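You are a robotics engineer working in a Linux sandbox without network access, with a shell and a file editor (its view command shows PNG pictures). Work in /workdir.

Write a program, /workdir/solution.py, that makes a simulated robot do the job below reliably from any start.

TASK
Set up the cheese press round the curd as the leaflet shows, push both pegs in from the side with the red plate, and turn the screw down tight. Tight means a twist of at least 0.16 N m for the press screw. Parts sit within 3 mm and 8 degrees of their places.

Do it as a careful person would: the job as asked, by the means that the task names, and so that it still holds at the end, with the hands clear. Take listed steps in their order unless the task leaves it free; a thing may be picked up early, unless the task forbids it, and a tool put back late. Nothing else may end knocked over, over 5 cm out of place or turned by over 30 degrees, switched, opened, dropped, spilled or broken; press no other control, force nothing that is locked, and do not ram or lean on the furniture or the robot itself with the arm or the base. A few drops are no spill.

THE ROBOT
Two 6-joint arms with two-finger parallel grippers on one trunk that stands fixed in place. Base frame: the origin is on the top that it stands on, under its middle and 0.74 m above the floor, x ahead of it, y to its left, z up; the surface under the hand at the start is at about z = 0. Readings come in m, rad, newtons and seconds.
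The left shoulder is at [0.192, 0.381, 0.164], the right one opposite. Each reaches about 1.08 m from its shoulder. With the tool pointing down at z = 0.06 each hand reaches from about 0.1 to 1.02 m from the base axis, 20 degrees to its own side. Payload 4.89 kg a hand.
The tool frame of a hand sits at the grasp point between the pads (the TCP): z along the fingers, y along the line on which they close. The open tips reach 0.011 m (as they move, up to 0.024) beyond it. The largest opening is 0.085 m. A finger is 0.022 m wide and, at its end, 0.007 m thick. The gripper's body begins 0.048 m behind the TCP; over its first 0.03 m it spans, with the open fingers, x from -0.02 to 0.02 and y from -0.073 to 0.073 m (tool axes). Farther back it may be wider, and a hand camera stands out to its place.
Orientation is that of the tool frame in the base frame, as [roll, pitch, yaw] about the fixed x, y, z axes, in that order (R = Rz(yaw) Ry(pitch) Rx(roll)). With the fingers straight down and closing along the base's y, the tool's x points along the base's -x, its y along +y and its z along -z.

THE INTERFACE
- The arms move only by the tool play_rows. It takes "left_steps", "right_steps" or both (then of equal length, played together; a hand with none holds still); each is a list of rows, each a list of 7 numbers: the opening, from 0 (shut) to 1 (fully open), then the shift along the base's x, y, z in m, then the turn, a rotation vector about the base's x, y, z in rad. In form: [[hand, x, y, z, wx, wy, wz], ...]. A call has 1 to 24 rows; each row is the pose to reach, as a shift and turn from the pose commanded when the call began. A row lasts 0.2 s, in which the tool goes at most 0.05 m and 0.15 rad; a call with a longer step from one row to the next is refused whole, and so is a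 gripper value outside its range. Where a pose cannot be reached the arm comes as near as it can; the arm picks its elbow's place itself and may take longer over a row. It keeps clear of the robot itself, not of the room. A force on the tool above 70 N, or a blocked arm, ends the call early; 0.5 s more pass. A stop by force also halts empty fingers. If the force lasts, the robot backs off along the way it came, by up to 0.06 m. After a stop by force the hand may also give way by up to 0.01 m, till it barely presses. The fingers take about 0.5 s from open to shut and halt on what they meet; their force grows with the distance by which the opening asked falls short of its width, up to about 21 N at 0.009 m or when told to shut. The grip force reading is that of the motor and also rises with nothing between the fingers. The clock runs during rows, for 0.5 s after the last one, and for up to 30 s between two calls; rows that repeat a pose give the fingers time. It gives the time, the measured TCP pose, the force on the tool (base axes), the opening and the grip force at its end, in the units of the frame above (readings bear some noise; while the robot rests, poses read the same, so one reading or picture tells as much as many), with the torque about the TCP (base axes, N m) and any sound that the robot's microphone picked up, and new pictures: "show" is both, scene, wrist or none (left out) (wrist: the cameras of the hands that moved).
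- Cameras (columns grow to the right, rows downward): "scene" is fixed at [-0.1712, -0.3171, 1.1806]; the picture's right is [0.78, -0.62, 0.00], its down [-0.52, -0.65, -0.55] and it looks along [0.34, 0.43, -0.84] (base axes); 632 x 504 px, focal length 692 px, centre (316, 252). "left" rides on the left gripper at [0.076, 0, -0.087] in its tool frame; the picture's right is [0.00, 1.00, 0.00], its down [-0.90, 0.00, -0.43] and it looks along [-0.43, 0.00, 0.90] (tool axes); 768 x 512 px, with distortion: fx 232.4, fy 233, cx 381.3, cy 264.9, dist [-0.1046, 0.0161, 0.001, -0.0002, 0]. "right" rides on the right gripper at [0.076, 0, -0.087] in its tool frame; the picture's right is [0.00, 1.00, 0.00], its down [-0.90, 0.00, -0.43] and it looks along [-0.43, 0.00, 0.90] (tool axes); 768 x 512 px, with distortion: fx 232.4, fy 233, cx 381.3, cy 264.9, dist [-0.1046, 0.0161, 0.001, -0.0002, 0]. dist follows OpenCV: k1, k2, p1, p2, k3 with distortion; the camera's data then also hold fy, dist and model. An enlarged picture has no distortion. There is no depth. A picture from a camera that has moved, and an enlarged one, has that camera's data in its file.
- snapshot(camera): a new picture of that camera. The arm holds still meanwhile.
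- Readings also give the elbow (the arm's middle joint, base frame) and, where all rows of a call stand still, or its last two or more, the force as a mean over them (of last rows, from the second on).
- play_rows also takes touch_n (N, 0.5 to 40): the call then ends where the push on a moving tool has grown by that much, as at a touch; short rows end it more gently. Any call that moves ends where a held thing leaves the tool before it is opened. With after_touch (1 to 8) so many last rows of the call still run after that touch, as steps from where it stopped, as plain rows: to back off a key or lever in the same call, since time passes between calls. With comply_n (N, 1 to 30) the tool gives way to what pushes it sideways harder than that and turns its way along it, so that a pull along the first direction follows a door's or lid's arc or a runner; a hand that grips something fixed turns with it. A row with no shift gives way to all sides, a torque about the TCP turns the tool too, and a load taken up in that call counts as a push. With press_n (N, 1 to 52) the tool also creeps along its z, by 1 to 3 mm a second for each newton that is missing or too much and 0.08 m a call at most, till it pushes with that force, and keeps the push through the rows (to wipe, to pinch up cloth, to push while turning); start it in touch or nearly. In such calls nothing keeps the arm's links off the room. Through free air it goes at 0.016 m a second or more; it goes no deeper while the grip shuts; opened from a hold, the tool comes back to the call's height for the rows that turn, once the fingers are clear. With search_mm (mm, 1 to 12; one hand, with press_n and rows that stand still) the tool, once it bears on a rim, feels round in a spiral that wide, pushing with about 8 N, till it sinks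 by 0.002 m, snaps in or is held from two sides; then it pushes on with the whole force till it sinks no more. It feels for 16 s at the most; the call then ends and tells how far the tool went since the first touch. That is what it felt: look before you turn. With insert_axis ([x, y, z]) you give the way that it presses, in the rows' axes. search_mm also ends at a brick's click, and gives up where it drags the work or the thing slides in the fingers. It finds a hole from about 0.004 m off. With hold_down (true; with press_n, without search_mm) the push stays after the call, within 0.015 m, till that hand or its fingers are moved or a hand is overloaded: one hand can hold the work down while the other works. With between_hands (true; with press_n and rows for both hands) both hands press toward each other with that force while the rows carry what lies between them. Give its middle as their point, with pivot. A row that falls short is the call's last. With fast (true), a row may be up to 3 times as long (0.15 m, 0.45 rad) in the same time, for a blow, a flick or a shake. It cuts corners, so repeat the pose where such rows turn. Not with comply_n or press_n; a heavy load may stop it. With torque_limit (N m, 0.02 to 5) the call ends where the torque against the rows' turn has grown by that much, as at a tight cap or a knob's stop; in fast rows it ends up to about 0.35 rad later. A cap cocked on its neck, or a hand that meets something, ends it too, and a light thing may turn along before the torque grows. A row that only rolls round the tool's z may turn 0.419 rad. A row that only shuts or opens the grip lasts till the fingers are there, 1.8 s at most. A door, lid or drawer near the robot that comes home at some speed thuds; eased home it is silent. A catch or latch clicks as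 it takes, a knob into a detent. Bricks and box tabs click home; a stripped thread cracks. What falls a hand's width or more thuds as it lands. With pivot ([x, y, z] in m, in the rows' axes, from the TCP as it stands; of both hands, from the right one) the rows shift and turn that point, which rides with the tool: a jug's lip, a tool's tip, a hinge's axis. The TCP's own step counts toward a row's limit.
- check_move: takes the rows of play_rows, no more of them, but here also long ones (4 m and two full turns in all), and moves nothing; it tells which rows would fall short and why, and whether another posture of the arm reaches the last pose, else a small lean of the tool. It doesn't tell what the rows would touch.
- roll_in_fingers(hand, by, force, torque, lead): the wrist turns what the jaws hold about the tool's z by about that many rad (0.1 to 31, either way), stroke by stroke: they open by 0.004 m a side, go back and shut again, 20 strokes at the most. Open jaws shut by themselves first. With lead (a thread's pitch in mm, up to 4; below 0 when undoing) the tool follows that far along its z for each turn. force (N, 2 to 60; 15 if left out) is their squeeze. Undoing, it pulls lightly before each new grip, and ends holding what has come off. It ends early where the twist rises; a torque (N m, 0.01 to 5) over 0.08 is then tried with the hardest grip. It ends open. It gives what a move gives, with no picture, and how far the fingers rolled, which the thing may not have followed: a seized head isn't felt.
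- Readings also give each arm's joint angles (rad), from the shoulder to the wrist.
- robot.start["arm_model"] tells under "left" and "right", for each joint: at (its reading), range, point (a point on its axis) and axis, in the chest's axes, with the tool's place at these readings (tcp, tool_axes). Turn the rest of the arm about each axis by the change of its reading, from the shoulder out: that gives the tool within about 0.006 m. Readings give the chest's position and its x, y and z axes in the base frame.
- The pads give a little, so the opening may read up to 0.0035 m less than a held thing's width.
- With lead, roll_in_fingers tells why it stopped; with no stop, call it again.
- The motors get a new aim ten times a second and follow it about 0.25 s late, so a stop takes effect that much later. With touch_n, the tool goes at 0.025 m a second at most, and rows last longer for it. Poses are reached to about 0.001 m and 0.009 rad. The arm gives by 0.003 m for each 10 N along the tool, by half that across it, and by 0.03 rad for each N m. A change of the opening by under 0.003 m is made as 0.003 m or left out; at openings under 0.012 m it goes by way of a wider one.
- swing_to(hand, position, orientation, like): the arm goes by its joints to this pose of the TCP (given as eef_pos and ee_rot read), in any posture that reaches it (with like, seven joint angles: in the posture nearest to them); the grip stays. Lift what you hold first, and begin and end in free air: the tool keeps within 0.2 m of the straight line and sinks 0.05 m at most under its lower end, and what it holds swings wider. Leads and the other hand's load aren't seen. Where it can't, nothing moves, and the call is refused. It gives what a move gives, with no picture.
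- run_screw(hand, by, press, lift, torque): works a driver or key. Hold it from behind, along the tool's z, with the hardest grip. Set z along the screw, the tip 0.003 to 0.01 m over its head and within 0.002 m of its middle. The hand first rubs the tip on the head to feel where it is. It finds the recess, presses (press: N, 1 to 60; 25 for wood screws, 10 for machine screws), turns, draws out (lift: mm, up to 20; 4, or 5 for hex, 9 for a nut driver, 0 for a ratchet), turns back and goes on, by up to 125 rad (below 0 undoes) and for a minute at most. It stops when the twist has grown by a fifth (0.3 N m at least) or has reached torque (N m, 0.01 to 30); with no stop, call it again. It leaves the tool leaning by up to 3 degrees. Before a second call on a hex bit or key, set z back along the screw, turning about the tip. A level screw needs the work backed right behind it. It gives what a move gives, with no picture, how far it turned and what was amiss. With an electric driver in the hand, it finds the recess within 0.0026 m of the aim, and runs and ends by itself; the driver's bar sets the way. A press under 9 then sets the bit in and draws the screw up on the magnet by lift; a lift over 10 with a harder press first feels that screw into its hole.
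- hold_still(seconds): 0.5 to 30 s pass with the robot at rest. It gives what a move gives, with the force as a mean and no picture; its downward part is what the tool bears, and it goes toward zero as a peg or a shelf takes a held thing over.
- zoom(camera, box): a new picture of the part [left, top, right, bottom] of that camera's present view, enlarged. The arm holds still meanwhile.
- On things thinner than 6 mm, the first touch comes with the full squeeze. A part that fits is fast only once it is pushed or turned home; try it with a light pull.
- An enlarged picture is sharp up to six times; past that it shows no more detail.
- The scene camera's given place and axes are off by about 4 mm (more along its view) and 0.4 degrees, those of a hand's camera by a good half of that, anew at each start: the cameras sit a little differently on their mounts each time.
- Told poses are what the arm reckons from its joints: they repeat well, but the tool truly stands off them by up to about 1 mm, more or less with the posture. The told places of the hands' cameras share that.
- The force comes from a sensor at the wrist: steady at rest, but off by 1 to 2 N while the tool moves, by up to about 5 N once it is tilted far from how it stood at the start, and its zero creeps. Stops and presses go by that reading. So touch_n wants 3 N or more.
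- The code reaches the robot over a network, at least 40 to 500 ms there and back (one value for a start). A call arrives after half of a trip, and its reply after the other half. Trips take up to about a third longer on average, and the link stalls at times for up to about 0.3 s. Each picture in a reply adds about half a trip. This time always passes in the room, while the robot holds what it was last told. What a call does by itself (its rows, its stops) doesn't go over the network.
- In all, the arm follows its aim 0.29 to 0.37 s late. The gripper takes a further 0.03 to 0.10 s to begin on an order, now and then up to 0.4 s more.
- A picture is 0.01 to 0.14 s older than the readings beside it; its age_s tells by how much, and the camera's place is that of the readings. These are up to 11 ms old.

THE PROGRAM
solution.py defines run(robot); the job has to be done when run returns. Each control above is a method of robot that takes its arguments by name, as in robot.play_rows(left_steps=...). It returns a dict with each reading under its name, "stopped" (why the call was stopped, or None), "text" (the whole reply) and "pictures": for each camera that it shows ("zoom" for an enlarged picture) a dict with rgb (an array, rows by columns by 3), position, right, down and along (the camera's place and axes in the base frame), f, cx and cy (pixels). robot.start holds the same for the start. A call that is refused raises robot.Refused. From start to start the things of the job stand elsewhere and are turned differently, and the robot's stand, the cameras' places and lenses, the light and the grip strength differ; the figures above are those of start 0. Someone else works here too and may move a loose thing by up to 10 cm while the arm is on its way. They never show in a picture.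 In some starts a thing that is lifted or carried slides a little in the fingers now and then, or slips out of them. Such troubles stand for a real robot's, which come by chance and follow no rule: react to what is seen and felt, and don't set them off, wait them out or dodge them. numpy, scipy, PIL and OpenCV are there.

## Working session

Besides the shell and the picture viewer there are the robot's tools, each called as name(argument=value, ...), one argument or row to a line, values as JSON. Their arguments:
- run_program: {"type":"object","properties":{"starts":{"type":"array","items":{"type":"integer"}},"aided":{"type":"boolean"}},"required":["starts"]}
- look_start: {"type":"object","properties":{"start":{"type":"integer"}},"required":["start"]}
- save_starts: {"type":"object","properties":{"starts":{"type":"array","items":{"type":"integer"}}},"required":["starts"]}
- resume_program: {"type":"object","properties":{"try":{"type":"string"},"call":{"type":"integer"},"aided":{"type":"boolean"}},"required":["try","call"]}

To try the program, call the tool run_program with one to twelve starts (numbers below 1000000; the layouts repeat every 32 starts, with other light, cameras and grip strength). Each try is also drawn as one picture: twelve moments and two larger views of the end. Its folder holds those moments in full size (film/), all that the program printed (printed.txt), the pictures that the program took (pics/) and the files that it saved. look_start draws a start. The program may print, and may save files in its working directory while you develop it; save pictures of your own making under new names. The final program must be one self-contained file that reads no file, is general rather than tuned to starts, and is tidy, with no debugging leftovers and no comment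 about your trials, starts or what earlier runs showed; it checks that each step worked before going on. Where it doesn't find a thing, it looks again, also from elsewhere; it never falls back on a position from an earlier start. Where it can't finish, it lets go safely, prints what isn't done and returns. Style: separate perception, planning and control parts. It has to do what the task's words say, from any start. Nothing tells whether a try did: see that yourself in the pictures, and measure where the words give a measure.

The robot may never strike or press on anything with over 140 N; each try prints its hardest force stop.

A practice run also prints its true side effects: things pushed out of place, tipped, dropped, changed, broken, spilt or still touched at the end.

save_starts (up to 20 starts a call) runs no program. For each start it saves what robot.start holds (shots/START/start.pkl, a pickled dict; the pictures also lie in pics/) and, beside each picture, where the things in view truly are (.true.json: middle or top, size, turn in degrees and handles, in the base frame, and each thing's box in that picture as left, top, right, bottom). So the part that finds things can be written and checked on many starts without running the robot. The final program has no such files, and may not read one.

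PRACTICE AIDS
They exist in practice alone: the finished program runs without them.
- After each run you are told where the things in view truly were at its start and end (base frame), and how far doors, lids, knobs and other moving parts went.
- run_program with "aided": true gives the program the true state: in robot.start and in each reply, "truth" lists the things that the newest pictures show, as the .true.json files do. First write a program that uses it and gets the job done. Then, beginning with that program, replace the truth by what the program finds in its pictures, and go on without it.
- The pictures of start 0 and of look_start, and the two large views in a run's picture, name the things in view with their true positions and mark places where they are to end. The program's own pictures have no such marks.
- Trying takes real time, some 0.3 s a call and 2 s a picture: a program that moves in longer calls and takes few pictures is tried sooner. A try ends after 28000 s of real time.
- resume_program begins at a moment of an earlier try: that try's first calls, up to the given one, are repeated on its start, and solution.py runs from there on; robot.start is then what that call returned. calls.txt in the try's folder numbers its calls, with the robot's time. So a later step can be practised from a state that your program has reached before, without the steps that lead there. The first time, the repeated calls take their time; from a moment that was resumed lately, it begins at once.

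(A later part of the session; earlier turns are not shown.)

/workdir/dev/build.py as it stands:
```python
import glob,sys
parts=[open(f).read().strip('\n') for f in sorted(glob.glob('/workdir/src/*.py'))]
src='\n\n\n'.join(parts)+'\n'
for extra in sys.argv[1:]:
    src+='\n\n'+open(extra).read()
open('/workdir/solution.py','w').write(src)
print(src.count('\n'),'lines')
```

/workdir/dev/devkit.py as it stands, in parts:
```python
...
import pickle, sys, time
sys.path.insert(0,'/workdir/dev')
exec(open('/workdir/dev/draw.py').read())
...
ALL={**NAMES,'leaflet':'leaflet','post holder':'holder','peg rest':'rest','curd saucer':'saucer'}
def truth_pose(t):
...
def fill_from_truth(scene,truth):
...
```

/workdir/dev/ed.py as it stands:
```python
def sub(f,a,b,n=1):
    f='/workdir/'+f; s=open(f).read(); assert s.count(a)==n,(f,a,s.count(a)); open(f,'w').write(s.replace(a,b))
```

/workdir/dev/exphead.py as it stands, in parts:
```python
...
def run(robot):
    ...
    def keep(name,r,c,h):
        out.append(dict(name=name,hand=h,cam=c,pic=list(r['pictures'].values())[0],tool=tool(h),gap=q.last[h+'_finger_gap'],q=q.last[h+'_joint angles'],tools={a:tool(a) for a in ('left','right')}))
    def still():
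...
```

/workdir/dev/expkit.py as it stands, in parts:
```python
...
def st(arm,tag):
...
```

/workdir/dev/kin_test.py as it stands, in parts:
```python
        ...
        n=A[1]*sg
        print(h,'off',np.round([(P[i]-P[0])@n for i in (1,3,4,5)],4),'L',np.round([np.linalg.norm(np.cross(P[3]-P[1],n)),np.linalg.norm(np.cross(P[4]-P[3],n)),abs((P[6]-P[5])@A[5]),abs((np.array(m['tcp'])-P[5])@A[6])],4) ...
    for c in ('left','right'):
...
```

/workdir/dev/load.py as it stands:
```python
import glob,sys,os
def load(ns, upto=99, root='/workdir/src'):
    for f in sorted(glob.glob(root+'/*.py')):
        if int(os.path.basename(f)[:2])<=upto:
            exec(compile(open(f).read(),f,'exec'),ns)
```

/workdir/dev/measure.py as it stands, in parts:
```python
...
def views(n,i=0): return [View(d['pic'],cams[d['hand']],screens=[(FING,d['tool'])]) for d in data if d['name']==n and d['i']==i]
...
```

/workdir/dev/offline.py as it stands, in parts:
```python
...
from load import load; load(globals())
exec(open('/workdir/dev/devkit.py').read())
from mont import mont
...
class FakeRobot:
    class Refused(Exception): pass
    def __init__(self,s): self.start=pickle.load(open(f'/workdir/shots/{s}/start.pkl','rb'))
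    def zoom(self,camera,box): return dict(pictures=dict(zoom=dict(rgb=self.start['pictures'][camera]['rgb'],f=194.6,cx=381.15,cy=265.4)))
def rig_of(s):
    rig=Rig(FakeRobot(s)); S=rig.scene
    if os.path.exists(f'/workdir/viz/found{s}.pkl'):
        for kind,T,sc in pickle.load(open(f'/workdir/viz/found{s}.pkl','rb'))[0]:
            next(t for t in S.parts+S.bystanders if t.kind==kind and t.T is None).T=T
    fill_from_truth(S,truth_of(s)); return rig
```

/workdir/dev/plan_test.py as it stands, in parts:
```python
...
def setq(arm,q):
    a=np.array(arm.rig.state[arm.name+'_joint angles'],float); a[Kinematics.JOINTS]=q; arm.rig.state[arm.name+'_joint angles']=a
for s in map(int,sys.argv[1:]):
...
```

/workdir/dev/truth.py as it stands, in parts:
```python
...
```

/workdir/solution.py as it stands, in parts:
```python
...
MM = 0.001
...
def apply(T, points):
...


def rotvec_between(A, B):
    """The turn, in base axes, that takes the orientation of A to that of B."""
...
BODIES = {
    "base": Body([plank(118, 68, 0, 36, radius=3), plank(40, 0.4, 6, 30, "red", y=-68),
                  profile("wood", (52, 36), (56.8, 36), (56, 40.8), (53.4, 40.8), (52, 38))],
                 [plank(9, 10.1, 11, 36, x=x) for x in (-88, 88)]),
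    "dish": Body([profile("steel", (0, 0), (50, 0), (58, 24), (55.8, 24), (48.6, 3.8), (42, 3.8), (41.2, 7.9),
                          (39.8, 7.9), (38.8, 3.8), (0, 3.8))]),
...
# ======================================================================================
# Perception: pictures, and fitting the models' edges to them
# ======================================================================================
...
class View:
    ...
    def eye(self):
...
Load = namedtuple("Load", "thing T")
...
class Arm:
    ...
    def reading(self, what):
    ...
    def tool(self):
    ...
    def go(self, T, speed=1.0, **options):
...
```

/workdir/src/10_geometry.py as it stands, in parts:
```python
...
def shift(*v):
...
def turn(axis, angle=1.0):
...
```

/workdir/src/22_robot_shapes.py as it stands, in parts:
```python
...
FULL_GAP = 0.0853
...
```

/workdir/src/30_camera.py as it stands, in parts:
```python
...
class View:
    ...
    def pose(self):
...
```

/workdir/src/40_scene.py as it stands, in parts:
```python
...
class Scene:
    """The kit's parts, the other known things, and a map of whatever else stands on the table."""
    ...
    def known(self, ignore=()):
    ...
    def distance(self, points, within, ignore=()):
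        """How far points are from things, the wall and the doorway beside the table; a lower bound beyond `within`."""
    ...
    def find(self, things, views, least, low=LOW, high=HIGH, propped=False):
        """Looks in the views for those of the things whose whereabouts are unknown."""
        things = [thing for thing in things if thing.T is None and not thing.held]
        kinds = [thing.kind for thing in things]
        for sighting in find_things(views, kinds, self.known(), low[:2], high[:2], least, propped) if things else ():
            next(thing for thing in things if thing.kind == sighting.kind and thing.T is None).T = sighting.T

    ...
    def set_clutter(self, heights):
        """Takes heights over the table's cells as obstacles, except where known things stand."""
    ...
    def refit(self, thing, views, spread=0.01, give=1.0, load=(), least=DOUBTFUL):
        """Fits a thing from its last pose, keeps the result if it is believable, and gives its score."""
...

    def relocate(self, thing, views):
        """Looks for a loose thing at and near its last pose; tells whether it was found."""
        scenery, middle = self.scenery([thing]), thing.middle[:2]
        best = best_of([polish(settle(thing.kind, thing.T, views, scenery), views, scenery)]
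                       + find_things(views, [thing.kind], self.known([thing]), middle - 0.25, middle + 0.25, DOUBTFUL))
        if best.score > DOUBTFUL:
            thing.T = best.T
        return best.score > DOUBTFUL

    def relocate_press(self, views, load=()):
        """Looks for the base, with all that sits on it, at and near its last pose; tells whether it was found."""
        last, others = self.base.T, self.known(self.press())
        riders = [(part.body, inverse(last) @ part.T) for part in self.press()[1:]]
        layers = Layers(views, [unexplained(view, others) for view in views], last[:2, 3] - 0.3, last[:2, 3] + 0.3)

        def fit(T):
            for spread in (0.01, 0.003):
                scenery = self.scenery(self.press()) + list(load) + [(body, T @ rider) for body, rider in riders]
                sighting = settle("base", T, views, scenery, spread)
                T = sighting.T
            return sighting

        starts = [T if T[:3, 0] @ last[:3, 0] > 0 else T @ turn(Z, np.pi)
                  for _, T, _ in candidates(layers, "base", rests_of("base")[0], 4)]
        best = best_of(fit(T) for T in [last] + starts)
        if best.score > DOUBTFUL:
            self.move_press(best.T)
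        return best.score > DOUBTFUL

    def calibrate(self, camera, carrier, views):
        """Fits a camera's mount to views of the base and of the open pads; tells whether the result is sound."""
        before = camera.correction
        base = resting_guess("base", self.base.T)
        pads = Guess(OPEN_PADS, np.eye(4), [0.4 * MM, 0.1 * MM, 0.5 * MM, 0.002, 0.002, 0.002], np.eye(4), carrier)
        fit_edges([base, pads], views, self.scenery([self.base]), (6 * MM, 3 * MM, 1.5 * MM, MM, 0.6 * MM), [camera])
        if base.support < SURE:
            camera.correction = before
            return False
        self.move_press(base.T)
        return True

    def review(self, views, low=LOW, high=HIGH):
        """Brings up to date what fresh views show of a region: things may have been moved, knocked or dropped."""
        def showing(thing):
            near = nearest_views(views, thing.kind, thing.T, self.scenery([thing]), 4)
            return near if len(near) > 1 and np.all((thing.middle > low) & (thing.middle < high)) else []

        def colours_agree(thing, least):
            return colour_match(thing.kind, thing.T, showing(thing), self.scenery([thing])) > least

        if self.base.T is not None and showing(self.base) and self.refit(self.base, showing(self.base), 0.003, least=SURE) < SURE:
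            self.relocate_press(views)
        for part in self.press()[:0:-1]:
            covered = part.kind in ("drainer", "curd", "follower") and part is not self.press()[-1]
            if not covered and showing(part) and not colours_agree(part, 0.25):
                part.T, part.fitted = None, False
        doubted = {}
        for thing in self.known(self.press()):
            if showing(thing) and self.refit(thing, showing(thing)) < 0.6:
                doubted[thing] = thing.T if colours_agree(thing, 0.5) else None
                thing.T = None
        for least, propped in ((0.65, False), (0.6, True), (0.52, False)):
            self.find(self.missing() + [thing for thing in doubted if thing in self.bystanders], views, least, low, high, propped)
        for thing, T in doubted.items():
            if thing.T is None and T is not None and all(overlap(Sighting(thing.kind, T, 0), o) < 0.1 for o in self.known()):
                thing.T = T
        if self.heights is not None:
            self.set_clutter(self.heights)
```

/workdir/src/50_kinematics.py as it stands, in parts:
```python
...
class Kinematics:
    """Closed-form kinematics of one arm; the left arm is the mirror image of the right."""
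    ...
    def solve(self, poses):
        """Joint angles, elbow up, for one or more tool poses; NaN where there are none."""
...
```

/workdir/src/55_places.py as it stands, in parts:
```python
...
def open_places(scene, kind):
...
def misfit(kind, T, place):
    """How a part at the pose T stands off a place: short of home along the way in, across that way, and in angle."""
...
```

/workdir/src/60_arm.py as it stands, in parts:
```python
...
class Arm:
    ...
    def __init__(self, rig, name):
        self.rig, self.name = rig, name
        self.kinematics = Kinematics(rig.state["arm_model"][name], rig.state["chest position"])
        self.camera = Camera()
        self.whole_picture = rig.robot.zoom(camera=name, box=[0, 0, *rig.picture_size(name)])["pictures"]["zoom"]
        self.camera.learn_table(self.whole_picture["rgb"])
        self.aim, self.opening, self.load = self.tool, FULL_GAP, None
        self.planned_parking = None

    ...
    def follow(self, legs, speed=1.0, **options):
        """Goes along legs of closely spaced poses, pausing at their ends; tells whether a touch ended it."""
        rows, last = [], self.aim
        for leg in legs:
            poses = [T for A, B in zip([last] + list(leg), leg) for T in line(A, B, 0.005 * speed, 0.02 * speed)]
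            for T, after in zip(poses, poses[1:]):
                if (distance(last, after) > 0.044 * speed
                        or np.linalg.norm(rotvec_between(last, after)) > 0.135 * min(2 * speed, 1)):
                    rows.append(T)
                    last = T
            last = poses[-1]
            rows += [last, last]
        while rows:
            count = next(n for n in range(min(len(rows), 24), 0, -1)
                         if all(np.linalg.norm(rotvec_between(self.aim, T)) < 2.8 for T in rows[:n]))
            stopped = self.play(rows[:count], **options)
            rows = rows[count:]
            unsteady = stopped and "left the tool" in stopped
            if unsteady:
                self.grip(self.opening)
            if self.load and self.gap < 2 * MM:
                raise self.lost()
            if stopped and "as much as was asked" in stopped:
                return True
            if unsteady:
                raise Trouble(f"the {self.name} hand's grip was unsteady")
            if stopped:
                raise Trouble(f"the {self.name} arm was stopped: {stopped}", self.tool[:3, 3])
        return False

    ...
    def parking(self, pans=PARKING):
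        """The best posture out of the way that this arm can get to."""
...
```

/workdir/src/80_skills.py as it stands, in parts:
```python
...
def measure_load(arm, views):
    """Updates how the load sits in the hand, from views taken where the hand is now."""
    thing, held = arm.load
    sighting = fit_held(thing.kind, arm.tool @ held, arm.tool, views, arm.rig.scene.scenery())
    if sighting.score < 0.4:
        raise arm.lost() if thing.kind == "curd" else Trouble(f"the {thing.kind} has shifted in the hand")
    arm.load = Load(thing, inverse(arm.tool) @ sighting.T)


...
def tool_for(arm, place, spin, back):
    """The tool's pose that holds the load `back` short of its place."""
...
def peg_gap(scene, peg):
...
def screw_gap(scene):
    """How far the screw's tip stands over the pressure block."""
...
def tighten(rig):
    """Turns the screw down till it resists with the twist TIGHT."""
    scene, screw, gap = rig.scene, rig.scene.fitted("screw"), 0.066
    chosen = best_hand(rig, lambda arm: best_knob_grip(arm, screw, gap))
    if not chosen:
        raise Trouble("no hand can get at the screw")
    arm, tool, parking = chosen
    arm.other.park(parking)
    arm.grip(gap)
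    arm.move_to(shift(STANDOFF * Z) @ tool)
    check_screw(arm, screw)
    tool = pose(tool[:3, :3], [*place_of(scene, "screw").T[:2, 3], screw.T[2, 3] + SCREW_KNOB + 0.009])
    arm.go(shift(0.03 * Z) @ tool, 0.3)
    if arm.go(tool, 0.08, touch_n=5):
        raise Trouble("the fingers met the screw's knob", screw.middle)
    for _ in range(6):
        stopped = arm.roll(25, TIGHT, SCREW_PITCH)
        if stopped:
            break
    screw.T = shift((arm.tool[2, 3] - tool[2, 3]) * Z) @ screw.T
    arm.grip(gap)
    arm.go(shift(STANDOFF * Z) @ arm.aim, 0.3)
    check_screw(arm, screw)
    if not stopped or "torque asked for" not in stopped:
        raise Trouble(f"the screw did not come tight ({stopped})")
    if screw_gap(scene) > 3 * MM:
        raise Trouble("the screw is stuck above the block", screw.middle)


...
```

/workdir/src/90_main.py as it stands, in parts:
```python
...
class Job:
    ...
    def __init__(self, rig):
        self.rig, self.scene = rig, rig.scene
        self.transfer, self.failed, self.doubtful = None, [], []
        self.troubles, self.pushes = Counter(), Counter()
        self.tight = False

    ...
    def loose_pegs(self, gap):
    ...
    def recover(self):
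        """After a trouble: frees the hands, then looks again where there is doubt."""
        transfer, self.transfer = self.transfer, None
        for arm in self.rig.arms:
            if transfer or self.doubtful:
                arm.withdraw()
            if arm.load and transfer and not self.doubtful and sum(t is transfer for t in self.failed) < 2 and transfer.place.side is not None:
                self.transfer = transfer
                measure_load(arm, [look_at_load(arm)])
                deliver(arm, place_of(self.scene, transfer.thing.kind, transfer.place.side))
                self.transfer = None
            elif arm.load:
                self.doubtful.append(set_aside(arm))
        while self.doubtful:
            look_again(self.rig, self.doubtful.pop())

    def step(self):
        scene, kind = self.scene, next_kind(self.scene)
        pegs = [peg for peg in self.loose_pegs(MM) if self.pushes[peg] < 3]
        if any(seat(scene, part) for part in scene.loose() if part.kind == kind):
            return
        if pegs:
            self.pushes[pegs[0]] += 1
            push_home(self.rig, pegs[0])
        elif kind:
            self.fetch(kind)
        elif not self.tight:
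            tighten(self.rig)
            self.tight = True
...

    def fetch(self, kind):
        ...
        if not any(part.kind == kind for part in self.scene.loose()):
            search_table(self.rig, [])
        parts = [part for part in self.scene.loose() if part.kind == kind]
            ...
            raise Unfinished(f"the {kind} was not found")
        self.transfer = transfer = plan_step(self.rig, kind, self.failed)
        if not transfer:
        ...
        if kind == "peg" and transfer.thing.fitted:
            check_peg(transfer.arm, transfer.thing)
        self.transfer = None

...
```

```bash
cd /workdir && python - <<'EOF'
import sys; sys.path.insert(0,'/workdir/dev')
from ed import sub
sub('src/40_scene.py','''                part.T, part.fitted = None, False
''','''                part.T, part.fitted = None, False
            elif part.kind in ("beam", "peg", "screw") and showing(part):
                self.refit(part, showing(part), 0.002, 0.5)
''')
sub('src/90_main.py','self.loose_pegs(MM) if','self.loose_pegs(3 * MM if self.tight else MM) if')
EOF
cat > dev/spy.py <<'EOF'
# ---- development logging (never part of the final program)
import pickle, sys, time, traceback
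exec(open('/workdir/dev/devkit.py').read())
SPY = dict(n=0, truth=[], rig=None, looks=[], quiet=0)
RESUME = globals().get('RESUME')
def log(*a):
    rig = SPY['rig']; print(f"[{SPY['n']} {rig.state['clock'] if rig else 0:.0f}s c{time.process_time():.0f}]", *a, flush=True)
class Counted:
    def __init__(self, robot): self.__dict__.update(robot=robot, Refused=robot.Refused, start=robot.start)
    def __getattr__(self, name):
        f = getattr(self.robot, name)
        def g(**kw):
            SPY['n'] += 1; r = f(**kw)
            if r.get('truth'): SPY['truth'] = r['truth']
            if r.get('stopped') and 'as much as' not in r['stopped']: log('  STOP', name, r['stopped'][:150])
            for k in r:
                if 'sound' in k or 'heard' in k: log('  SOUND', r[k])
            return r
        return g
def snap(rig):
    S = rig.scene; things = S.parts + S.bystanders
    return dict(state={k: v for k, v in rig.state.items() if k not in ('pictures', 'truth')}, edge=S.left_edge,
                things=[(t.T, t.held, t.fitted, t.side) for t in things],
                arms=[dict(corr=a.camera.correction, aim=a.aim, opening=a.opening, table=np.median(np.vstack(a.camera.samples), 0),
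                           load=a.load and (things.index(a.load.thing), a.load.T)) for a in rig.arms])
def restore(rig, ck):
    S = rig.scene; things = S.parts + S.bystanders; S.left_edge = ck['edge']
    for t, v in zip(things, ck['things']): t.T, t.held, t.fitted, t.side = v
    for a, c in zip(rig.arms, ck['arms']):
        a.camera.correction = c['corr']; a.aim = c['aim']; a.opening = c['opening']; a.camera.samples = [np.tile(c['table'], (50000, 1))]
        a.load = c['load'] and Load(things[c['load'][0]], c['load'][1])
    if ck.get('heights') is not None: S.set_clutter(ck['heights'])
def err(kind, T):
    c = [np.array(t['centre']) - apply(T, BODIES[kind].middle) for t in SPY['truth'] if ALL.get(t['name']) == kind]
    return 'e' + str(np.round(-min(c, key=np.linalg.norm) * 1000, 1)) if c else ''
def hook(owner, name, before=None, after=None):
    f = owner[name] if isinstance(owner, dict) else getattr(owner, name)
    def g(*a, **k):
        x = before(*a, **k) if before else None
        r = f(*a, **k)
        if after: after(r, x, *a, **k)
        return r
    owner.__setitem__(name, g) if isinstance(owner, dict) else setattr(owner, name, g)
G = globals(); mm = lambda v: np.round(np.asarray(v) * 1000, 1)
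def _look(v, x, arm, *a, **k):
    SPY['looks'].append(dict(n=SPY['n'], arm=arm.name, lens=v.lens, truth=SPY['truth'], **snap(arm.rig)))
    with open('looks.pkl', 'ab') as f: pickle.dump(SPY['looks'][-1], f)
hook(Arm, 'look', after=_look)
def _refit(r, T0, S, t, views, *a, **k):
    if not SPY['quiet'] or r < 0.7: log(f'    refit {t.kind} {r:.2f} v{len(views)} d{mm(t.middle - apply(T0, t.body.middle))} r{mm(np.linalg.norm(rotvec_between(T0, t.T))):.0f}', err(t.kind, t.T))
hook(Scene, 'refit', lambda S, t, *a, **k: t.T, _refit)
def _held(r, x, kind, T, tool, *a):
    m = BODIES[kind].middle; log(f'    held {kind} {r.score:.2f} d{mm((apply(r.T, m) - apply(T, m)) @ tool[:3, :3])} r{np.round(rotvec_between(T, r.T) @ tool[:3, :3] * 1000)}', err(kind, r.T))
hook(G, 'fit_held', after=_held)
def _found(r, x, *a, **k):
    if r or not SPY['quiet']: log('    found', *[f'{s.kind} {s.score:.2f} {np.round(apply(s.T, BODIES[s.kind].middle)[:2], 2)}' for s in r], sep=' | ')
hook(G, 'find_things', after=_found)
def quiet(d): SPY['quiet'] += d
for name in ('explore', 'look_again'): hook(G, name, lambda *a: quiet(1), lambda *a: quiet(-1))
for name in ('look_again', 'search_table', 'set_aside', 'push_home', 'tighten'):
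    hook(G, name, lambda *a, name=name: log('--', name, np.round(a[1], 3) if name == 'look_again' else ''))
for name in ('relocate', 'relocate_press'): hook(Scene, name, after=lambda r, x, *a, name=name, **k: log('   ', name, r))
hook(Scene, 'calibrate', after=lambda r, x, S, cam, name, views: log('  calibrate', name, r, len(views), mm(cam.correction[:3, 3]), mm(rotvec_between(np.eye(4), cam.correction))))
hook(G, 'plan_step', after=lambda P, x, rig, kind, failed: log('==', kind, P and f'{P.thing.kind} {P.arm.name} cost {P.cost:.2f} g{P.grasp.cost:.2f} w{P.grasp.width*1000:.0f}/{P.grasp.gap*1000:.0f} tilt {np.degrees(np.arccos(-P.tool[2,2].clip(-1,1))):.0f} side {P.place.side} at {np.round(P.thing.middle,3)} park {P.parking[0]:.1f}'))
def _go(r, x, arm, T, *a, **k):
    if 'touch_n' in k and (r or k['touch_n'] < 10): log(f"    go touch {k['touch_n']} -> {r} off{mm(arm.tool[:3, 3] - T[:3, 3])} F{arm.reading('force')} gap {arm.gap*1000:.1f}")
hook(Arm, 'go', after=_go)
hook(Arm, 'grip', after=lambda r, x, arm, o: o in (0, CURD_GAP) and log(f"    grip gap {arm.gap*1000:.1f} f{arm.reading('grasp_force')}"))
hook(Arm, 'roll', after=lambda r, x, arm, *a: log('    roll', r, arm.rig.state.get('fingers rolled'), mm(arm.tool[:3, 3])))
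hook(G, 'push_in', after=lambda r, x, arm, place, *a: log('  pushed', arm.load.thing.kind, mm(misfit(arm.load.thing.kind, arm.tool @ arm.load.T, place))))
def _seat(S, part): return [mm(misfit(part.kind, part.T, p)) for p in open_places(S, part.kind)]
hook(G, 'seat', _seat, lambda r, x, S, part: min(abs(m[0]) + m[1] for m in x) < 30 and log('  seat', part.kind, r, min(x, key=lambda m: m[1])))
hook(G, 'check_peg', after=lambda r, x, arm, peg: log('  peg gap', mm(peg_gap(arm.rig.scene, peg))))
hook(G, 'check_screw', after=lambda r, x, arm, s: log('  screw gap', mm(screw_gap(arm.rig.scene)), err('screw', s.T)))
hook(Job, 'note', lambda job, t: (SPY.update(quiet=0), log('TROUBLE', t)))
def _ck(job):
    if not any(a.load for a in job.rig.arms):
        pickle.dump(dict(snap(job.rig), heights=job.scene.heights, doubtful=job.doubtful, tight=job.tight), open(f"ck{SPY['n']:04d}.pkl", 'wb'))
hook(Job, 'recover', _ck)
_run, _explore, _Job = run, explore, Job
def run(robot):
    r = Counted(robot)
    if RESUME:
        ck = pickle.load(open(f'/workdir/runs/{RESUME[0]}/ck{RESUME[1]:04d}.pkl', 'rb')); SPY['n'] = RESUME[1]
        r.start = {**ck['state'], **robot.start, 'pictures': {n: dict(rgb=np.zeros((512, 768, 3))) for n in ('left', 'right')}}
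    def job_of(rig):
        SPY['rig'] = rig; job = _Job(rig)
        if RESUME: restore(rig, ck); job.doubtful, job.tight = ck['doubtful'], ck['tight']; G['explore'] = lambda rig: None
        return job
    G['Job'] = job_of
    _run(r); log('END')
EOF
python dev/build.py dev/spy.py && python -c "
import ast;ast.parse(open('/workdir/solution.py').read())" && python -m pyflakes solution.py 2>&1 | head -20
```

```text
2675 lines
python3.13: No module named pyflakes
```

run_program(
  starts=[14,7],
  aided=true,
)

```text
start 14: the program crashed; ended at 13 s after 12 calls; force stops 0; side effects: none; picture: runs/023_start14/film.png
truly, at the start (base frame, m): cheese press base middle [0.337, 0.225, 0.021], turned -87.0 degrees; press post middle [0.466, 0.157, 0.096], turned 36.0 degrees; locking peg middle [0.34, -0.135, 0.006], turned 83.0 degrees; press post middle [0.365, 0.045, 0.096], turned -63.0 degrees; locking peg middle [0.553, -0.17, 0.006], turned -63.0 degrees; whey dish middle [0.248, 0.421, 0.012], turned -89.0 degrees; drainer middle [0.276, 0.573, 0.009], turned 68.0 degrees; round curd middle [0.55, 0.586, 0.018], turned -52.0 degrees; mould hoop middle [0.448, 0.413, 0.026], turned 99.0 degrees; follower middle [0.268, 0.041, 0.017], turned 97.0 degrees; pressure block middle [0.126, 0.028, 0.013], turned 142.0 degrees; cross beam middle [0.123, 0.174, 0.015], turned 44.0 degrees; press screw middle [0.293, -0.038, 0.016], turned -82.0 degrees; post holder middle [0.445, -0.04, 0.017], turned -90.0 degrees; leaflet middle [0.615, 0.283, 0.133], turned -89.0 degrees; curd saucer middle [0.41, 0.535, 0.004], turned -90.0 degrees
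truly, at the end (base frame, m): cheese press base middle [0.337, 0.225, 0.021], turned -87.0 degrees; press post middle [0.466, 0.157, 0.096], turned 36.0 degrees; locking peg middle [0.34, -0.135, 0.006], turned 83.0 degrees; press post middle [0.365, 0.045, 0.096], turned -63.0 degrees; locking peg middle [0.553, -0.17, 0.006], turned -63.0 degrees; whey dish middle [0.248, 0.421, 0.012], turned -89.0 degrees; drainer middle [0.276, 0.573, 0.009], turned 68.0 degrees; round curd middle [0.55, 0.586, 0.018], turned -52.0 degrees; mould hoop middle [0.448, 0.413, 0.026], turned 99.0 degrees; follower middle [0.268, 0.041, 0.017], turned 97.0 degrees; pressure block middle [0.126, 0.028, 0.013], turned 142.0 degrees; cross beam middle [0.123, 0.174, 0.015], turned 44.0 degrees; press screw middle [0.293, -0.038, 0.016], turned -82.0 degrees; red lollipop middle [0.27, -0.233, 0.037], turned -90.0 degrees; curd saucer middle [0.41, 0.535, 0.004], turned -90.0 degrees; peg rest middle [0.26, -0.14, 0.007], turned -90.0 degrees
Traceback (most recent call last):
  File "solution.py", line 2675, in run
    _run(r); log('END')
    ~~~~^^^
  File "solution.py", line 2578, in run
    job.carry_out()
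    ~~~~~~~~~~~~~^^
  File "solution.py", line 2496, in carry_out
    explore(self.rig)
    ~~~~~~~^^^^^^^^^^
  File "solution.py", line 2624, in g
    r = f(*a, **k)
  File "solution.py", line 2199, in explore
    scene, views = rig.scene, first_survey(rig)
                              ~~~~~~~~~~~~^^^^^
  File "solution.py", line 2139, in first_survey
    scene.find(scene.of_kind("post"), early, 0.45)
    ~~~~~~~~~~^^^^^^^^^^^^^^^^^^^^^^^^^^^^^^^^^^^^
  File "solution.py", line 1180, in find
    for sighting in find_things(views, kinds, self.known(), low[:2], high[:2], least, propped) if things else ():
                    ~~~~~~~~~~~^^^^^^^^^^^^^^^^^^^^^^^^^^^^^^^^^^^^^^^^^^^^^^^^^^^^^^^^^^^^^^^
  File "solution.py", line 2625, in g
    if after: after(r, x, *a, **k)
              ~~~~~^^^^^^^^^^^^^^^
  File "solution.py", line 2640, in _found
    if r or not SPY['quiet']: log('    found', *[f'{s.kind} {s.score:.2f} {np.round(apply(s.T, BODIES[s.kind].middle)[:2], 2)}' for s in r], sep=' | ')
                              ~~~^^^^^^^^^^^^^^^^^^^^^^^^^^^^^^^^^^^^^^^^^^^^^^^^^^^^^^^^^^^^^^^^^^^^^^^^^^^^^^^^^^^^^^^^^^^^^^^^^^^^^^^^^^^^^^^^^^^^^^
TypeError: log() got an unexpected keyword argument 'sep'

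start 7: the program crashed; ended at 17 s after 12 calls; force stops 0; side effects: none; picture: runs/023_start7/film.png
truly, at the start (base frame, m): cheese press base middle [0.368, 0.017, 0.021], turned -87.0 degrees; press post middle [0.381, -0.247, 0.096], turned 0.0 degrees; locking peg middle [0.175, -0.217, 0.006], turned -151.0 degrees; press post middle [0.483, -0.071, 0.096], turned 132.0 degrees; locking peg middle [0.315, -0.249, 0.006], turned 56.0 degrees; whey dish middle [0.291, 0.228, 0.012], turned -90.0 degrees; drainer middle [0.164, 0.252, 0.009], turned -145.0 degrees; round curd middle [0.438, 0.213, 0.018], turned 53.0 degrees; mould hoop middle [0.301, 0.457, 0.026], turned 136.0 degrees; follower middle [0.335, -0.159, 0.017], turned 17.0 degrees; pressure block middle [0.44, -0.373, 0.013], turned 154.0 degrees; cross beam middle [0.241, -0.071, 0.015], turned 86.0 degrees; press screw middle [0.035, -0.177, 0.016], turned -81.0 degrees; leaflet middle [0.627, 0.066, 0.133], turned -90.0 degrees; post holder middle [0.445, -0.24, 0.017], turned -90.0 degrees; gingerbread man middle [0.46, -0.445, 0.045], turned -90.0 degrees
truly, at the end (base frame, m): cheese press base middle [0.368, 0.017, 0.021], turned -87.0 degrees; press post middle [0.381, -0.247, 0.096], turned 0.0 degrees; locking peg middle [0.175, -0.217, 0.006], turned -151.0 degrees; press post middle [0.483, -0.071, 0.096], turned 132.0 degrees; locking peg middle [0.315, -0.249, 0.006], turned 56.0 degrees; whey dish middle [0.291, 0.228, 0.012], turned -90.0 degrees; drainer middle [0.164, 0.252, 0.009], turned -145.0 degrees; round curd middle [0.438, 0.213, 0.018], turned 53.0 degrees; mould hoop middle [0.301, 0.457, 0.026], turned 136.0 degrees; follower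 middle [0.335, -0.159, 0.017], turned 17.0 degrees; pressure block middle [0.44, -0.373, 0.013], turned 154.0 degrees; cross beam middle [0.241, -0.071, 0.015], turned 86.0 degrees; press screw middle [0.035, -0.177, 0.016], turned -81.0 degrees; red lollipop middle [0.27, -0.433, 0.037], turned -90.0 degrees; post holder middle [0.445, -0.24, 0.017], turned -90.0 degrees; peg rest middle [0.26, -0.34, 0.007], turned -90.0 degrees
Traceback (most recent call last):
  File "solution.py", line 2675, in run
    _run(r); log('END')
    ~~~~^^^
  File "solution.py", line 2578, in run
    job.carry_out()
    ~~~~~~~~~~~~~^^
  File "solution.py", line 2496, in carry_out
    explore(self.rig)
    ~~~~~~~^^^^^^^^^^
  File "solution.py", line 2624, in g
    r = f(*a, **k)
  File "solution.py", line 2199, in explore
    scene, views = rig.scene, first_survey(rig)
                              ~~~~~~~~~~~~^^^^^
  File "solution.py", line 2139, in first_survey
    scene.find(scene.of_kind("post"), early, 0.45)
    ~~~~~~~~~~^^^^^^^^^^^^^^^^^^^^^^^^^^^^^^^^^^^^
  File "solution.py", line 1180, in find
    for sighting in find_things(views, kinds, self.known(), low[:2], high[:2], least, propped) if things else ():
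                    ~~~~~~~~~~~^^^^^^^^^^^^^^^^^^^^^^^^^^^^^^^^^^^^^^^^^^^^^^^^^^^^^^^^^^^^^^^
  File "solution.py", line 2625, in g
    if after: after(r, x, *a, **k)
              ~~~~~^^^^^^^^^^^^^^^
  File "solution.py", line 2640, in _found
    if r or not SPY['quiet']: log('    found', *[f'{s.kind} {s.score:.2f} {np.round(apply(s.T, BODIES[s.kind].middle)[:2], 2)}' for s in r], sep=' | ')
                              ~~~^^^^^^^^^^^^^^^^^^^^^^^^^^^^^^^^^^^^^^^^^^^^^^^^^^^^^^^^^^^^^^^^^^^^^^^^^^^^^^^^^^^^^^^^^^^^^^^^^^^^^^^^^^^^^^^^^^^^^^
TypeError: log() got an unexpected keyword argument 'sep'
```

```bash
cd /workdir && python - <<'EOF'
import sys; sys.path.insert(0,'/workdir/dev')
from ed import sub
sub('dev/spy.py','''def log(*a):
    rig = SPY['rig']; print(f"[{SPY['n']} {rig.state['clock'] if rig else 0:.0f}s c{time.process_time():.0f}]", *a, flush=True)''','''def log(*a, **k):
    rig = SPY['rig']
    with open('log.txt', 'a') as f: print(f"[{SPY['n']} {rig.state['clock'] if rig else 0:.0f}s c{time.process_time():.0f}]", *a, file=f, **k)''')
EOF
cat > dev/mock.py <<'EOF'
# control-flow smoke test: kinematic fake robot, perception replaced by the truth
import sys,os,pickle; sys.path.insert(0,'/workdir/dev')
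from load import load; load(globals())
from truth import truth as truth_of
s=int(sys.argv[1]); os.makedirs(f'/tmp/mock{s}',exist_ok=True); os.chdir(f'/tmp/mock{s}'); os.system('rm -f *')
def judge(kind,guess,views,scenery,spans): return Sighting(kind,guess.T,0.9)
def _stock(S,views):
    for t in S.known(): t.T=None
    if os.path.exists(f'/workdir/viz/found{s}.pkl'):
        for kind,T,sc in pickle.load(open(f'/workdir/viz/found{s}.pkl','rb'))[0]:
            next(t for t in S.parts+S.bystanders if t.kind==kind and t.T is None).T=T
    fill_from_truth(S,truth_of(s))
def _find(S,things,*a,**k):
    ps=[t for t in truth_of(s) if t['name']=='press post' and t['tilt']<5]
    for th,t in zip([t for t in things if t.kind=='post' and t.T is None and not t.held],ps): th.T=truth_pose(t)
Scene.take_stock=_stock; Scene.find=_find; Scene.calibrate=lambda *a:True; Scene.map_rest=lambda *a:None
colour_match=lambda *a:0.9
nearest_views=lambda views,*a:views[:4]
def push_in(arm,place,spin,aside): arm.go(tool_for(arm,place,spin,3*MM if arm.load.thing.kind=='peg' else 0),0.1); return 0
_take=take
def take(arm,thing,grasp,tool): R.width=grasp.width; _take(arm,thing,grasp,tool)
class Fake:
    class Refused(Exception): pass
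    def __init__(self):
        self.start=pickle.load(open(f'/workdir/shots/{s}/start.pkl','rb')); self.state={k:v for k,v in self.start.items() if k not in('pictures','truth')}
        self.k={n:Kinematics(self.start['arm_model'][n],self.start['chest position']) for n in('left','right')}; self.width=0
    def zoom(self,camera,box): return dict(pictures=dict(zoom=dict(rgb=self.start['pictures'][camera]['rgb'],f=194.6,cx=381.15,cy=265.4)))
    def put(self,n,T):
        q=self.k[n].solve(T); assert not np.isnan(q).any(),'unreachable'
        a=np.zeros(7); a[Kinematics.JOINTS]=q; st=self.state
        st[n+'_joint angles']=a; st[n+'_eef_pos']=T[:3,3]; st[n+'_ee_rot']=Rotation.from_matrix(T[:3,:3]).as_euler('xyz')
    def tool(self,n): return pose(Rotation.from_euler('xyz',self.state[n+'_ee_rot']).as_matrix(),self.state[n+'_eef_pos'])
    def play_rows(self,**k):
        n='left' if 'left_steps' in k else 'right'; rows=np.array(k[n+'_steps']); T0=self.tool(n); last=T0; assert len(rows)<=24
        for r in rows:
            T=turn(r[4:])@T0; T[:3,3]=T0[:3,3]+r[1:4]
            assert distance(T,last)<=0.05 and np.linalg.norm(rotvec_between(T,last))<=0.15,'step too long'
            self.put(n,T); last=T
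        self.state[n+'_finger_gap']=rows[-1,0]*FULL_GAP or self.width; self.state['clock']+=0.2*len(rows)+0.7
        return dict(self.state,stopped=None)
    def roll_in_fingers(self,hand,**k):
        self.put(hand,shift(0,0,-0.0095)@self.tool(hand)); return dict(self.state,stopped='the twist at the wrist rose to the torque asked for')
exec(open('/workdir/dev/spy.py').read())
R=Fake(); run(R)
EOF
OMP_NUM_THREADS=1 python dev/mock.py 14; grep -v "refit\|held\|go touch\|grip" /tmp/mock14/log.txt | cut -c1-160 | head -70
```

```text
the press is set up, pegged and tight
[61 99s c2]   calibrate right True 5 [0. 0. 0.] [0. 0. 0.]
[75 134s c3]   calibrate left True 5 [0. 0. 0.] [0. 0. 0.]
[75 134s c5] == dish dish left cost 1.27 g0.00 w5/23 tilt 19 side 0 at [0.248 0.421 0.012] park -1.0
[93 154s c5]   pushed dish [0. 0. 0.]
[97 159s c5]   seat dish True [0. 0. 0.]
[97 159s c6] == drainer drainer left cost 1.45 g0.00 w76/85 tilt 0 side 0 at [0.276 0.573 0.009] park -1.0
[115 181s c6]   pushed drainer [-0.  0.  0.]
[119 186s c6]   seat drainer True [-0.  0.  0.]
[119 186s c7] == curd curd left cost 1.38 g0.00 w56/74 tilt 0 side 0 at [0.55  0.586 0.018] park -1.0
[138 214s c7]   pushed curd [0. 0. 0.]
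[142 219s c7]   seat curd True [0. 0. 0.]
[142 219s c7] == hoop hoop left cost 0.77 g0.00 w67/85 tilt 0 side 0 at [0.448 0.413 0.026] park -1.0
[160 239s c8]   pushed hoop [-0.  0.  0.]
[164 244s c8]   seat hoop True [-0.  0.  0.]
[164 244s c8] == follower follower left cost 0.84 g0.00 w22/40 tilt 0 side 0 at [0.268 0.041 0.016] park -1.0
[182 263s c8]   pushed follower [0. 0. 0.]
[186 268s c8]   seat follower True [0. 0. 0.]
[186 268s c9] == block block left cost 0.38 g0.00 w40/58 tilt 0 side 0 at [0.126 0.028 0.013] park -1.0
[204 288s c9]   pushed block [-0.  0.  0.]
[208 293s c9]   seat block True [-0.  0.  0.]
[208 293s c9] == post post left cost 0.22 g0.00 w20/38 tilt 0 side 1 at [0.365 0.045 0.096] park -1.0
[226 312s c10]   pushed post [-0.  0.  0.]
[230 316s c10]   seat post True [-0.  0.  0.]
[230 316s c10] == post post left cost 0.24 g0.00 w20/38 tilt 0 side -1 at [0.466 0.157 0.096] park -1.0
[248 339s c10]   pushed post [-0.  0.  0.]
[252 344s c10]   seat post True [-0.  0.  0.]
[252 344s c10] == beam beam left cost 0.26 g0.00 w36/54 tilt 0 side 0 at [0.123 0.174 0.014] park -1.0
[271 369s c10]   pushed beam [0. 0. 0.]
[275 374s c10]   seat beam True [0. 0. 0.]
[275 374s c11] == peg peg left cost 1.17 g0.35 w16/34 tilt 15 side -1 at [ 0.553 -0.17   0.006] park -1.0
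[294 402s c11]   pushed peg [3. 0. 0.]
[298 407s c11]   seat peg True [3. 0. 0.]
[299 407s c11]   peg gap 3.0
[299 407s c11] -- push_home 
[306 418s c12]   peg gap 0.0
[306 418s c12] == peg peg left cost 1.18 g0.35 w16/34 tilt 15 side 1 at [ 0.34  -0.135  0.006] park -1.0
[326 448s c12]   pushed peg [3. 0. 0.]
[330 452s c12]   seat peg True [3. 0. 0.]
[331 452s c12]   peg gap 3.0
[331 452s c12] -- push_home 
[338 463s c12]   peg gap 0.0
[338 463s c13] == screw screw left cost 0.60 g0.00 w52/70 tilt 32 side 0 at [ 0.293 -0.038  0.016] park -1.0
[358 494s c13]   pushed screw [-0.  0.  0.]
[362 499s c13]   seat screw True [-0.  0.  0.]
[362 499s c13] -- tighten 
[366 502s c13]   screw gap 11.0 
[369 507s c13]   STOP roll_in_fingers the twist at the wrist rose to the torque asked for
[369 507s c13]     roll the twist at the wrist rose to the torque asked for None [337.2 225.  218.2]
[373 511s c13]   screw gap 1.5 
[373 511s c13] -- look_again [0.337 0.225 0.169]
[387 547s c14] END
```

```bash
cd /workdir && seq 0 19 | OMP_NUM_THREADS=1 xargs -P2 -I{} sh -c 'python dev/mock.py {} > /tmp/m{}.out 2>&1'; for s in $(seq 0 19); do echo "$s: $(tail -1 /tmp/m$s.out | cut -c1-150) | $(tail -1 /tmp/mock$s/log.txt) | $(grep -c 'side None' /tmp/mock$s/log.txt) staged | cal $(grep calibrate /tmp/mock$s/log.txt | awk '{print $7}' | tr '\n' ' ')"; grep -h TROUBLE /tmp/mock$s/log.txt | sed 's/.*TROUBLE/    /' | uniq -c; done
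```

```text
0: the press is set up, pegged and tight | [387 541s c18] END | 0 staged | cal 5 5 
1: the press is set up, pegged and tight | [391 571s c23] END | 0 staged | cal 5 5 
2: the press is set up, pegged and tight | [413 614s c23] END | 0 staged | cal 5 5 
      2      the screw can't be brought to its place as it is held
3: the press is set up, pegged and tight | [390 542s c16] END | 0 staged | cal 5 5 
4: the press is set up, pegged and tight | [382 552s c20] END | 0 staged | cal 5 5 
5: the press is set up, pegged and tight | [385 547s c22] END | 0 staged | cal 5 5 
6: the press is set up, pegged and tight | [384 572s c32] END | 0 staged | cal 5 5 
7: the press is set up, pegged and tight | [386 568s c20] END | 0 staged | cal 5 5 
8: the press is set up, pegged and tight | [383 537s c25] END | 0 staged | cal 5 5 
9: the press is set up, pegged and tight | [388 576s c23] END | 0 staged | cal 5 5 
10: the press is set up, pegged and tight | [385 554s c26] END | 0 staged | cal 5 5 
11: not done: the peg is not fitted; the screw is not fitted; the screw is not tight | [397 551s c25] END | 0 staged | cal 5 5 
12: the press is set up, pegged and tight | [390 565s c24] END | 0 staged | cal 5 5 
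13: the press is set up, pegged and tight | [385 545s c19] END | 0 staged | cal 5 5 
14: the press is set up, pegged and tight | [387 547s c15] END | 0 staged | cal 5 5 
15: the press is set up, pegged and tight | [384 545s c23] END | 0 staged | cal 5 5 
16: the press is set up, pegged and tight | [401 562s c31] END | 1 staged | cal 5 5 
17: the press is set up, pegged and tight | [383 532s c21] END | 0 staged | cal 5 5 
18: not done: the peg is not fitted; the screw is not fitted; the screw is not tight | [484 867s c47] END | 0 staged | cal 5 5 
     17      no way was found to take the peg
19: the press is set up, pegged and tight | [387 557s c16] END | 0 staged | cal 5 5 
```

```bash
cd /workdir && python dev/build.py dev/spy.py
```

```text
2676 lines
```

run_program(
  starts=[14,7,3],
  aided=true,
)

```text
start 14: the program ran to its end; ended at 763 s after 340 calls; force stops 0; side effects: hall door was changed; picture: runs/024_start14/film.png
truly, at the start (base frame, m): cheese press base middle [0.337, 0.225, 0.021], turned -87.0 degrees; press post middle [0.466, 0.157, 0.096], turned 36.0 degrees; locking peg middle [0.34, -0.135, 0.006], turned 83.0 degrees; press post middle [0.365, 0.045, 0.096], turned -63.0 degrees; locking peg middle [0.553, -0.17, 0.006], turned -63.0 degrees; whey dish middle [0.248, 0.421, 0.012], turned -89.0 degrees; drainer middle [0.276, 0.573, 0.009], turned 68.0 degrees; round curd middle [0.55, 0.586, 0.018], turned -52.0 degrees; mould hoop middle [0.448, 0.413, 0.026], turned 99.0 degrees; follower middle [0.268, 0.041, 0.017], turned 97.0 degrees; pressure block middle [0.126, 0.028, 0.013], turned 142.0 degrees; cross beam middle [0.123, 0.174, 0.015], turned 44.0 degrees; press screw middle [0.293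, -0.038, 0.016], turned -82.0 degrees; post holder middle [0.445, -0.04, 0.017], turned -90.0 degrees; leaflet middle [0.615, 0.283, 0.133], turned -89.0 degrees; curd saucer middle [0.41, 0.535, 0.004], turned -90.0 degrees
truly, at the end (base frame, m): cheese press base middle [0.337, 0.225, 0.021], turned -87.0 degrees; press post middle [0.466, 0.157, 0.096], turned 36.0 degrees; locking peg middle [0.34, -0.135, 0.006], turned 83.0 degrees; press post middle [0.365, 0.045, 0.096], turned -63.0 degrees; locking peg middle [0.553, -0.17, 0.006], turned -63.0 degrees; whey dish middle [0.338, 0.225, 0.048], turned 166.0 degrees; drainer middle [0.337, 0.226, 0.049], turned -4.0 degrees; round curd middle [0.332, 0.227, 0.063], turned -94.0 degrees; mould hoop middle [0.448, 0.413, 0.026], turned 99.0 degrees; follower middle [0.268, 0.041, 0.017], turned 97.0 degrees; pressure block middle [0.126, 0.028, 0.013], turned 142.0 degrees; cross beam middle [0.123, 0.174, 0.015], turned 44.0 degrees; press screw middle [0.293, -0.038, 0.016], turned -82.0 degrees; garden board middle [0.38, -0.615, 0.011], turned -90.0 degrees; leaflet middle [0.618, -0.615, 0.133], turned -90.0 degrees; curd saucer middle [0.41, 0.535, 0.004], turned -90.0 degrees
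trouble: the curd can't be brought to its place as it is held
trouble: the curd can't be brought to its place as it is held
trouble: the curd does not seem to sit right
trouble: the curd is not where it was seen
giving up: the drainer was not found
not done: the drainer is not fitted; the curd is not fitted; the hoop is not fitted; the follower is not fitted; the block is not fitted; the post is not fitted; the post is not fitted; the beam is not fitted; the peg is not fitted; the peg is not fitted; the screw is not fitted; the screw is not tight

start 7: the program ran to its end; ended at 1060 s after 489 calls; force stops 0; side effects: none; picture: runs/024_start7/film.png
truly, at the start (base frame, m): cheese press base middle [0.368, 0.017, 0.021], turned -87.0 degrees; press post middle [0.381, -0.247, 0.096], turned 0.0 degrees; locking peg middle [0.175, -0.217, 0.006], turned -151.0 degrees; press post middle [0.483, -0.071, 0.096], turned 132.0 degrees; locking peg middle [0.315, -0.249, 0.006], turned 56.0 degrees; whey dish middle [0.291, 0.228, 0.012], turned -90.0 degrees; drainer middle [0.164, 0.252, 0.009], turned -145.0 degrees; round curd middle [0.438, 0.213, 0.018], turned 53.0 degrees; mould hoop middle [0.301, 0.457, 0.026], turned 136.0 degrees; follower middle [0.335, -0.159, 0.017], turned 17.0 degrees; pressure block middle [0.44, -0.373, 0.013], turned 154.0 degrees; cross beam middle [0.241, -0.071, 0.015], turned 86.0 degrees; press screw middle [0.035, -0.177, 0.016], turned -81.0 degrees; leaflet middle [0.627, 0.066, 0.133], turned -90.0 degrees; post holder middle [0.445, -0.24, 0.017], turned -90.0 degrees; gingerbread man middle [0.46, -0.445, 0.045], turned -90.0 degrees
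truly, at the end (base frame, m): cheese press base middle [0.368, 0.017, 0.021], turned -87.0 degrees; press post middle [0.373, -0.071, 0.107], turned 93.0 degrees; locking peg middle [0.352, 0.104, 0.182], turned -88.0 degrees; press post middle [0.363, 0.105, 0.107], turned 93.0 degrees; locking peg middle [0.367, -0.072, 0.182], turned -87.0 degrees; whey dish middle [0.368, 0.016, 0.048], turned -102.0 degrees; drainer middle [0.368, 0.016, 0.049], turned -142.0 degrees; round curd middle [0.367, 0.015, 0.063], turned 26.0 degrees; mould hoop middle [0.369, 0.016, 0.071], turned 124.0 degrees; follower middle [0.368, 0.016, 0.097], turned 20.0 degrees; pressure block middle [0.368, 0.016, 0.115], turned -82.0 degrees; cross beam middle [0.368, 0.017, 0.169], turned 93.0 degrees; press screw middle [0.368, 0.017, 0.173], turned 139.0 degrees; door gable middle [0.475, -0.575, 0.059], turned -90.0 degrees; side wall middle [0.375, -0.575, 0.038], turned -90.0 degrees; garden board middle [0.38, -0.815, 0.011], turned -90.0 degrees
trouble: the post would not go into its place
the press is set up, pegged and tight

start 3: the program ran to its end; ended at 1043 s after 479 calls; force stops 0; side effects: none; picture: runs/024_start3/film.png
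truly, at the start (base frame, m): cheese press base middle [0.362, 0.306, 0.021], turned -88.0 degrees; press post middle [0.083, -0.067, 0.096], turned -154.0 degrees; locking peg middle [0.556, -0.041, 0.006], turned -53.0 degrees; press post middle [0.477, 0.369, 0.096], turned -69.0 degrees; locking peg middle [0.214, 0.15, 0.006], turned -59.0 degrees; whey dish middle [0.262, 0.543, 0.012], turned -87.0 degrees; drainer middle [0.144, 0.682, 0.009], turned -149.0 degrees; round curd middle [0.315, 0.67, 0.018], turned -103.0 degrees; mould hoop middle [0.392, 0.51, 0.026], turned 113.0 degrees; follower middle [0.155, 0.266, 0.017], turned 77.0 degrees; pressure block middle [0.332, 0.085, 0.013], turned -179.0 degrees; cross beam middle [0.239, 0.333, 0.015], turned -86.0 degrees; press screw middle [0.248, 0.065, 0.016], turned -95.0 degrees; post holder middle [0.445, 0.06, 0.017], turned -90.0 degrees; gingerbread man middle [0.46, -0.145, 0.045], turned -90.0 degrees; yellow lollipop middle [0.355, -0.157, 0.037], turned -90.0 degrees
truly, at the end (base frame, m): cheese press base middle [0.364, 0.305, 0.021], turned -97.0 degrees; press post middle [0.352, 0.217, 0.107], turned -98.0 degrees; locking peg middle [0.363, 0.394, 0.182], turned -98.0 degrees; press post middle [0.375, 0.392, 0.107], turned 82.0 degrees; locking peg middle [0.347, 0.218, 0.182], turned -98.0 degrees; whey dish middle [0.365, 0.305, 0.048], turned -154.0 degrees; drainer middle [0.365, 0.305, 0.049], turned 99.0 degrees; round curd middle [0.364, 0.304, 0.063], turned -171.0 degrees; mould hoop middle [0.365, 0.305, 0.071], turned 136.0 degrees; follower middle [0.366, 0.305, 0.097], turned 115.0 degrees; pressure block middle [0.366, 0.304, 0.115], turned -157.0 degrees;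 cross beam middle [0.364, 0.305, 0.169], turned 83.0 degrees; press screw middle [0.364, 0.305, 0.173], turned 96.0 degrees; curd saucer middle [0.41, 0.635, 0.004], turned -90.0 degrees; garden board middle [0.38, -0.515, 0.011], turned -90.0 degrees; leaflet middle [0.618, -0.515, 0.133], turned -90.0 degrees
trouble: the curd does not seem to sit right
trouble: the screw is not where it was put
the press is set up, pegged and tight
```

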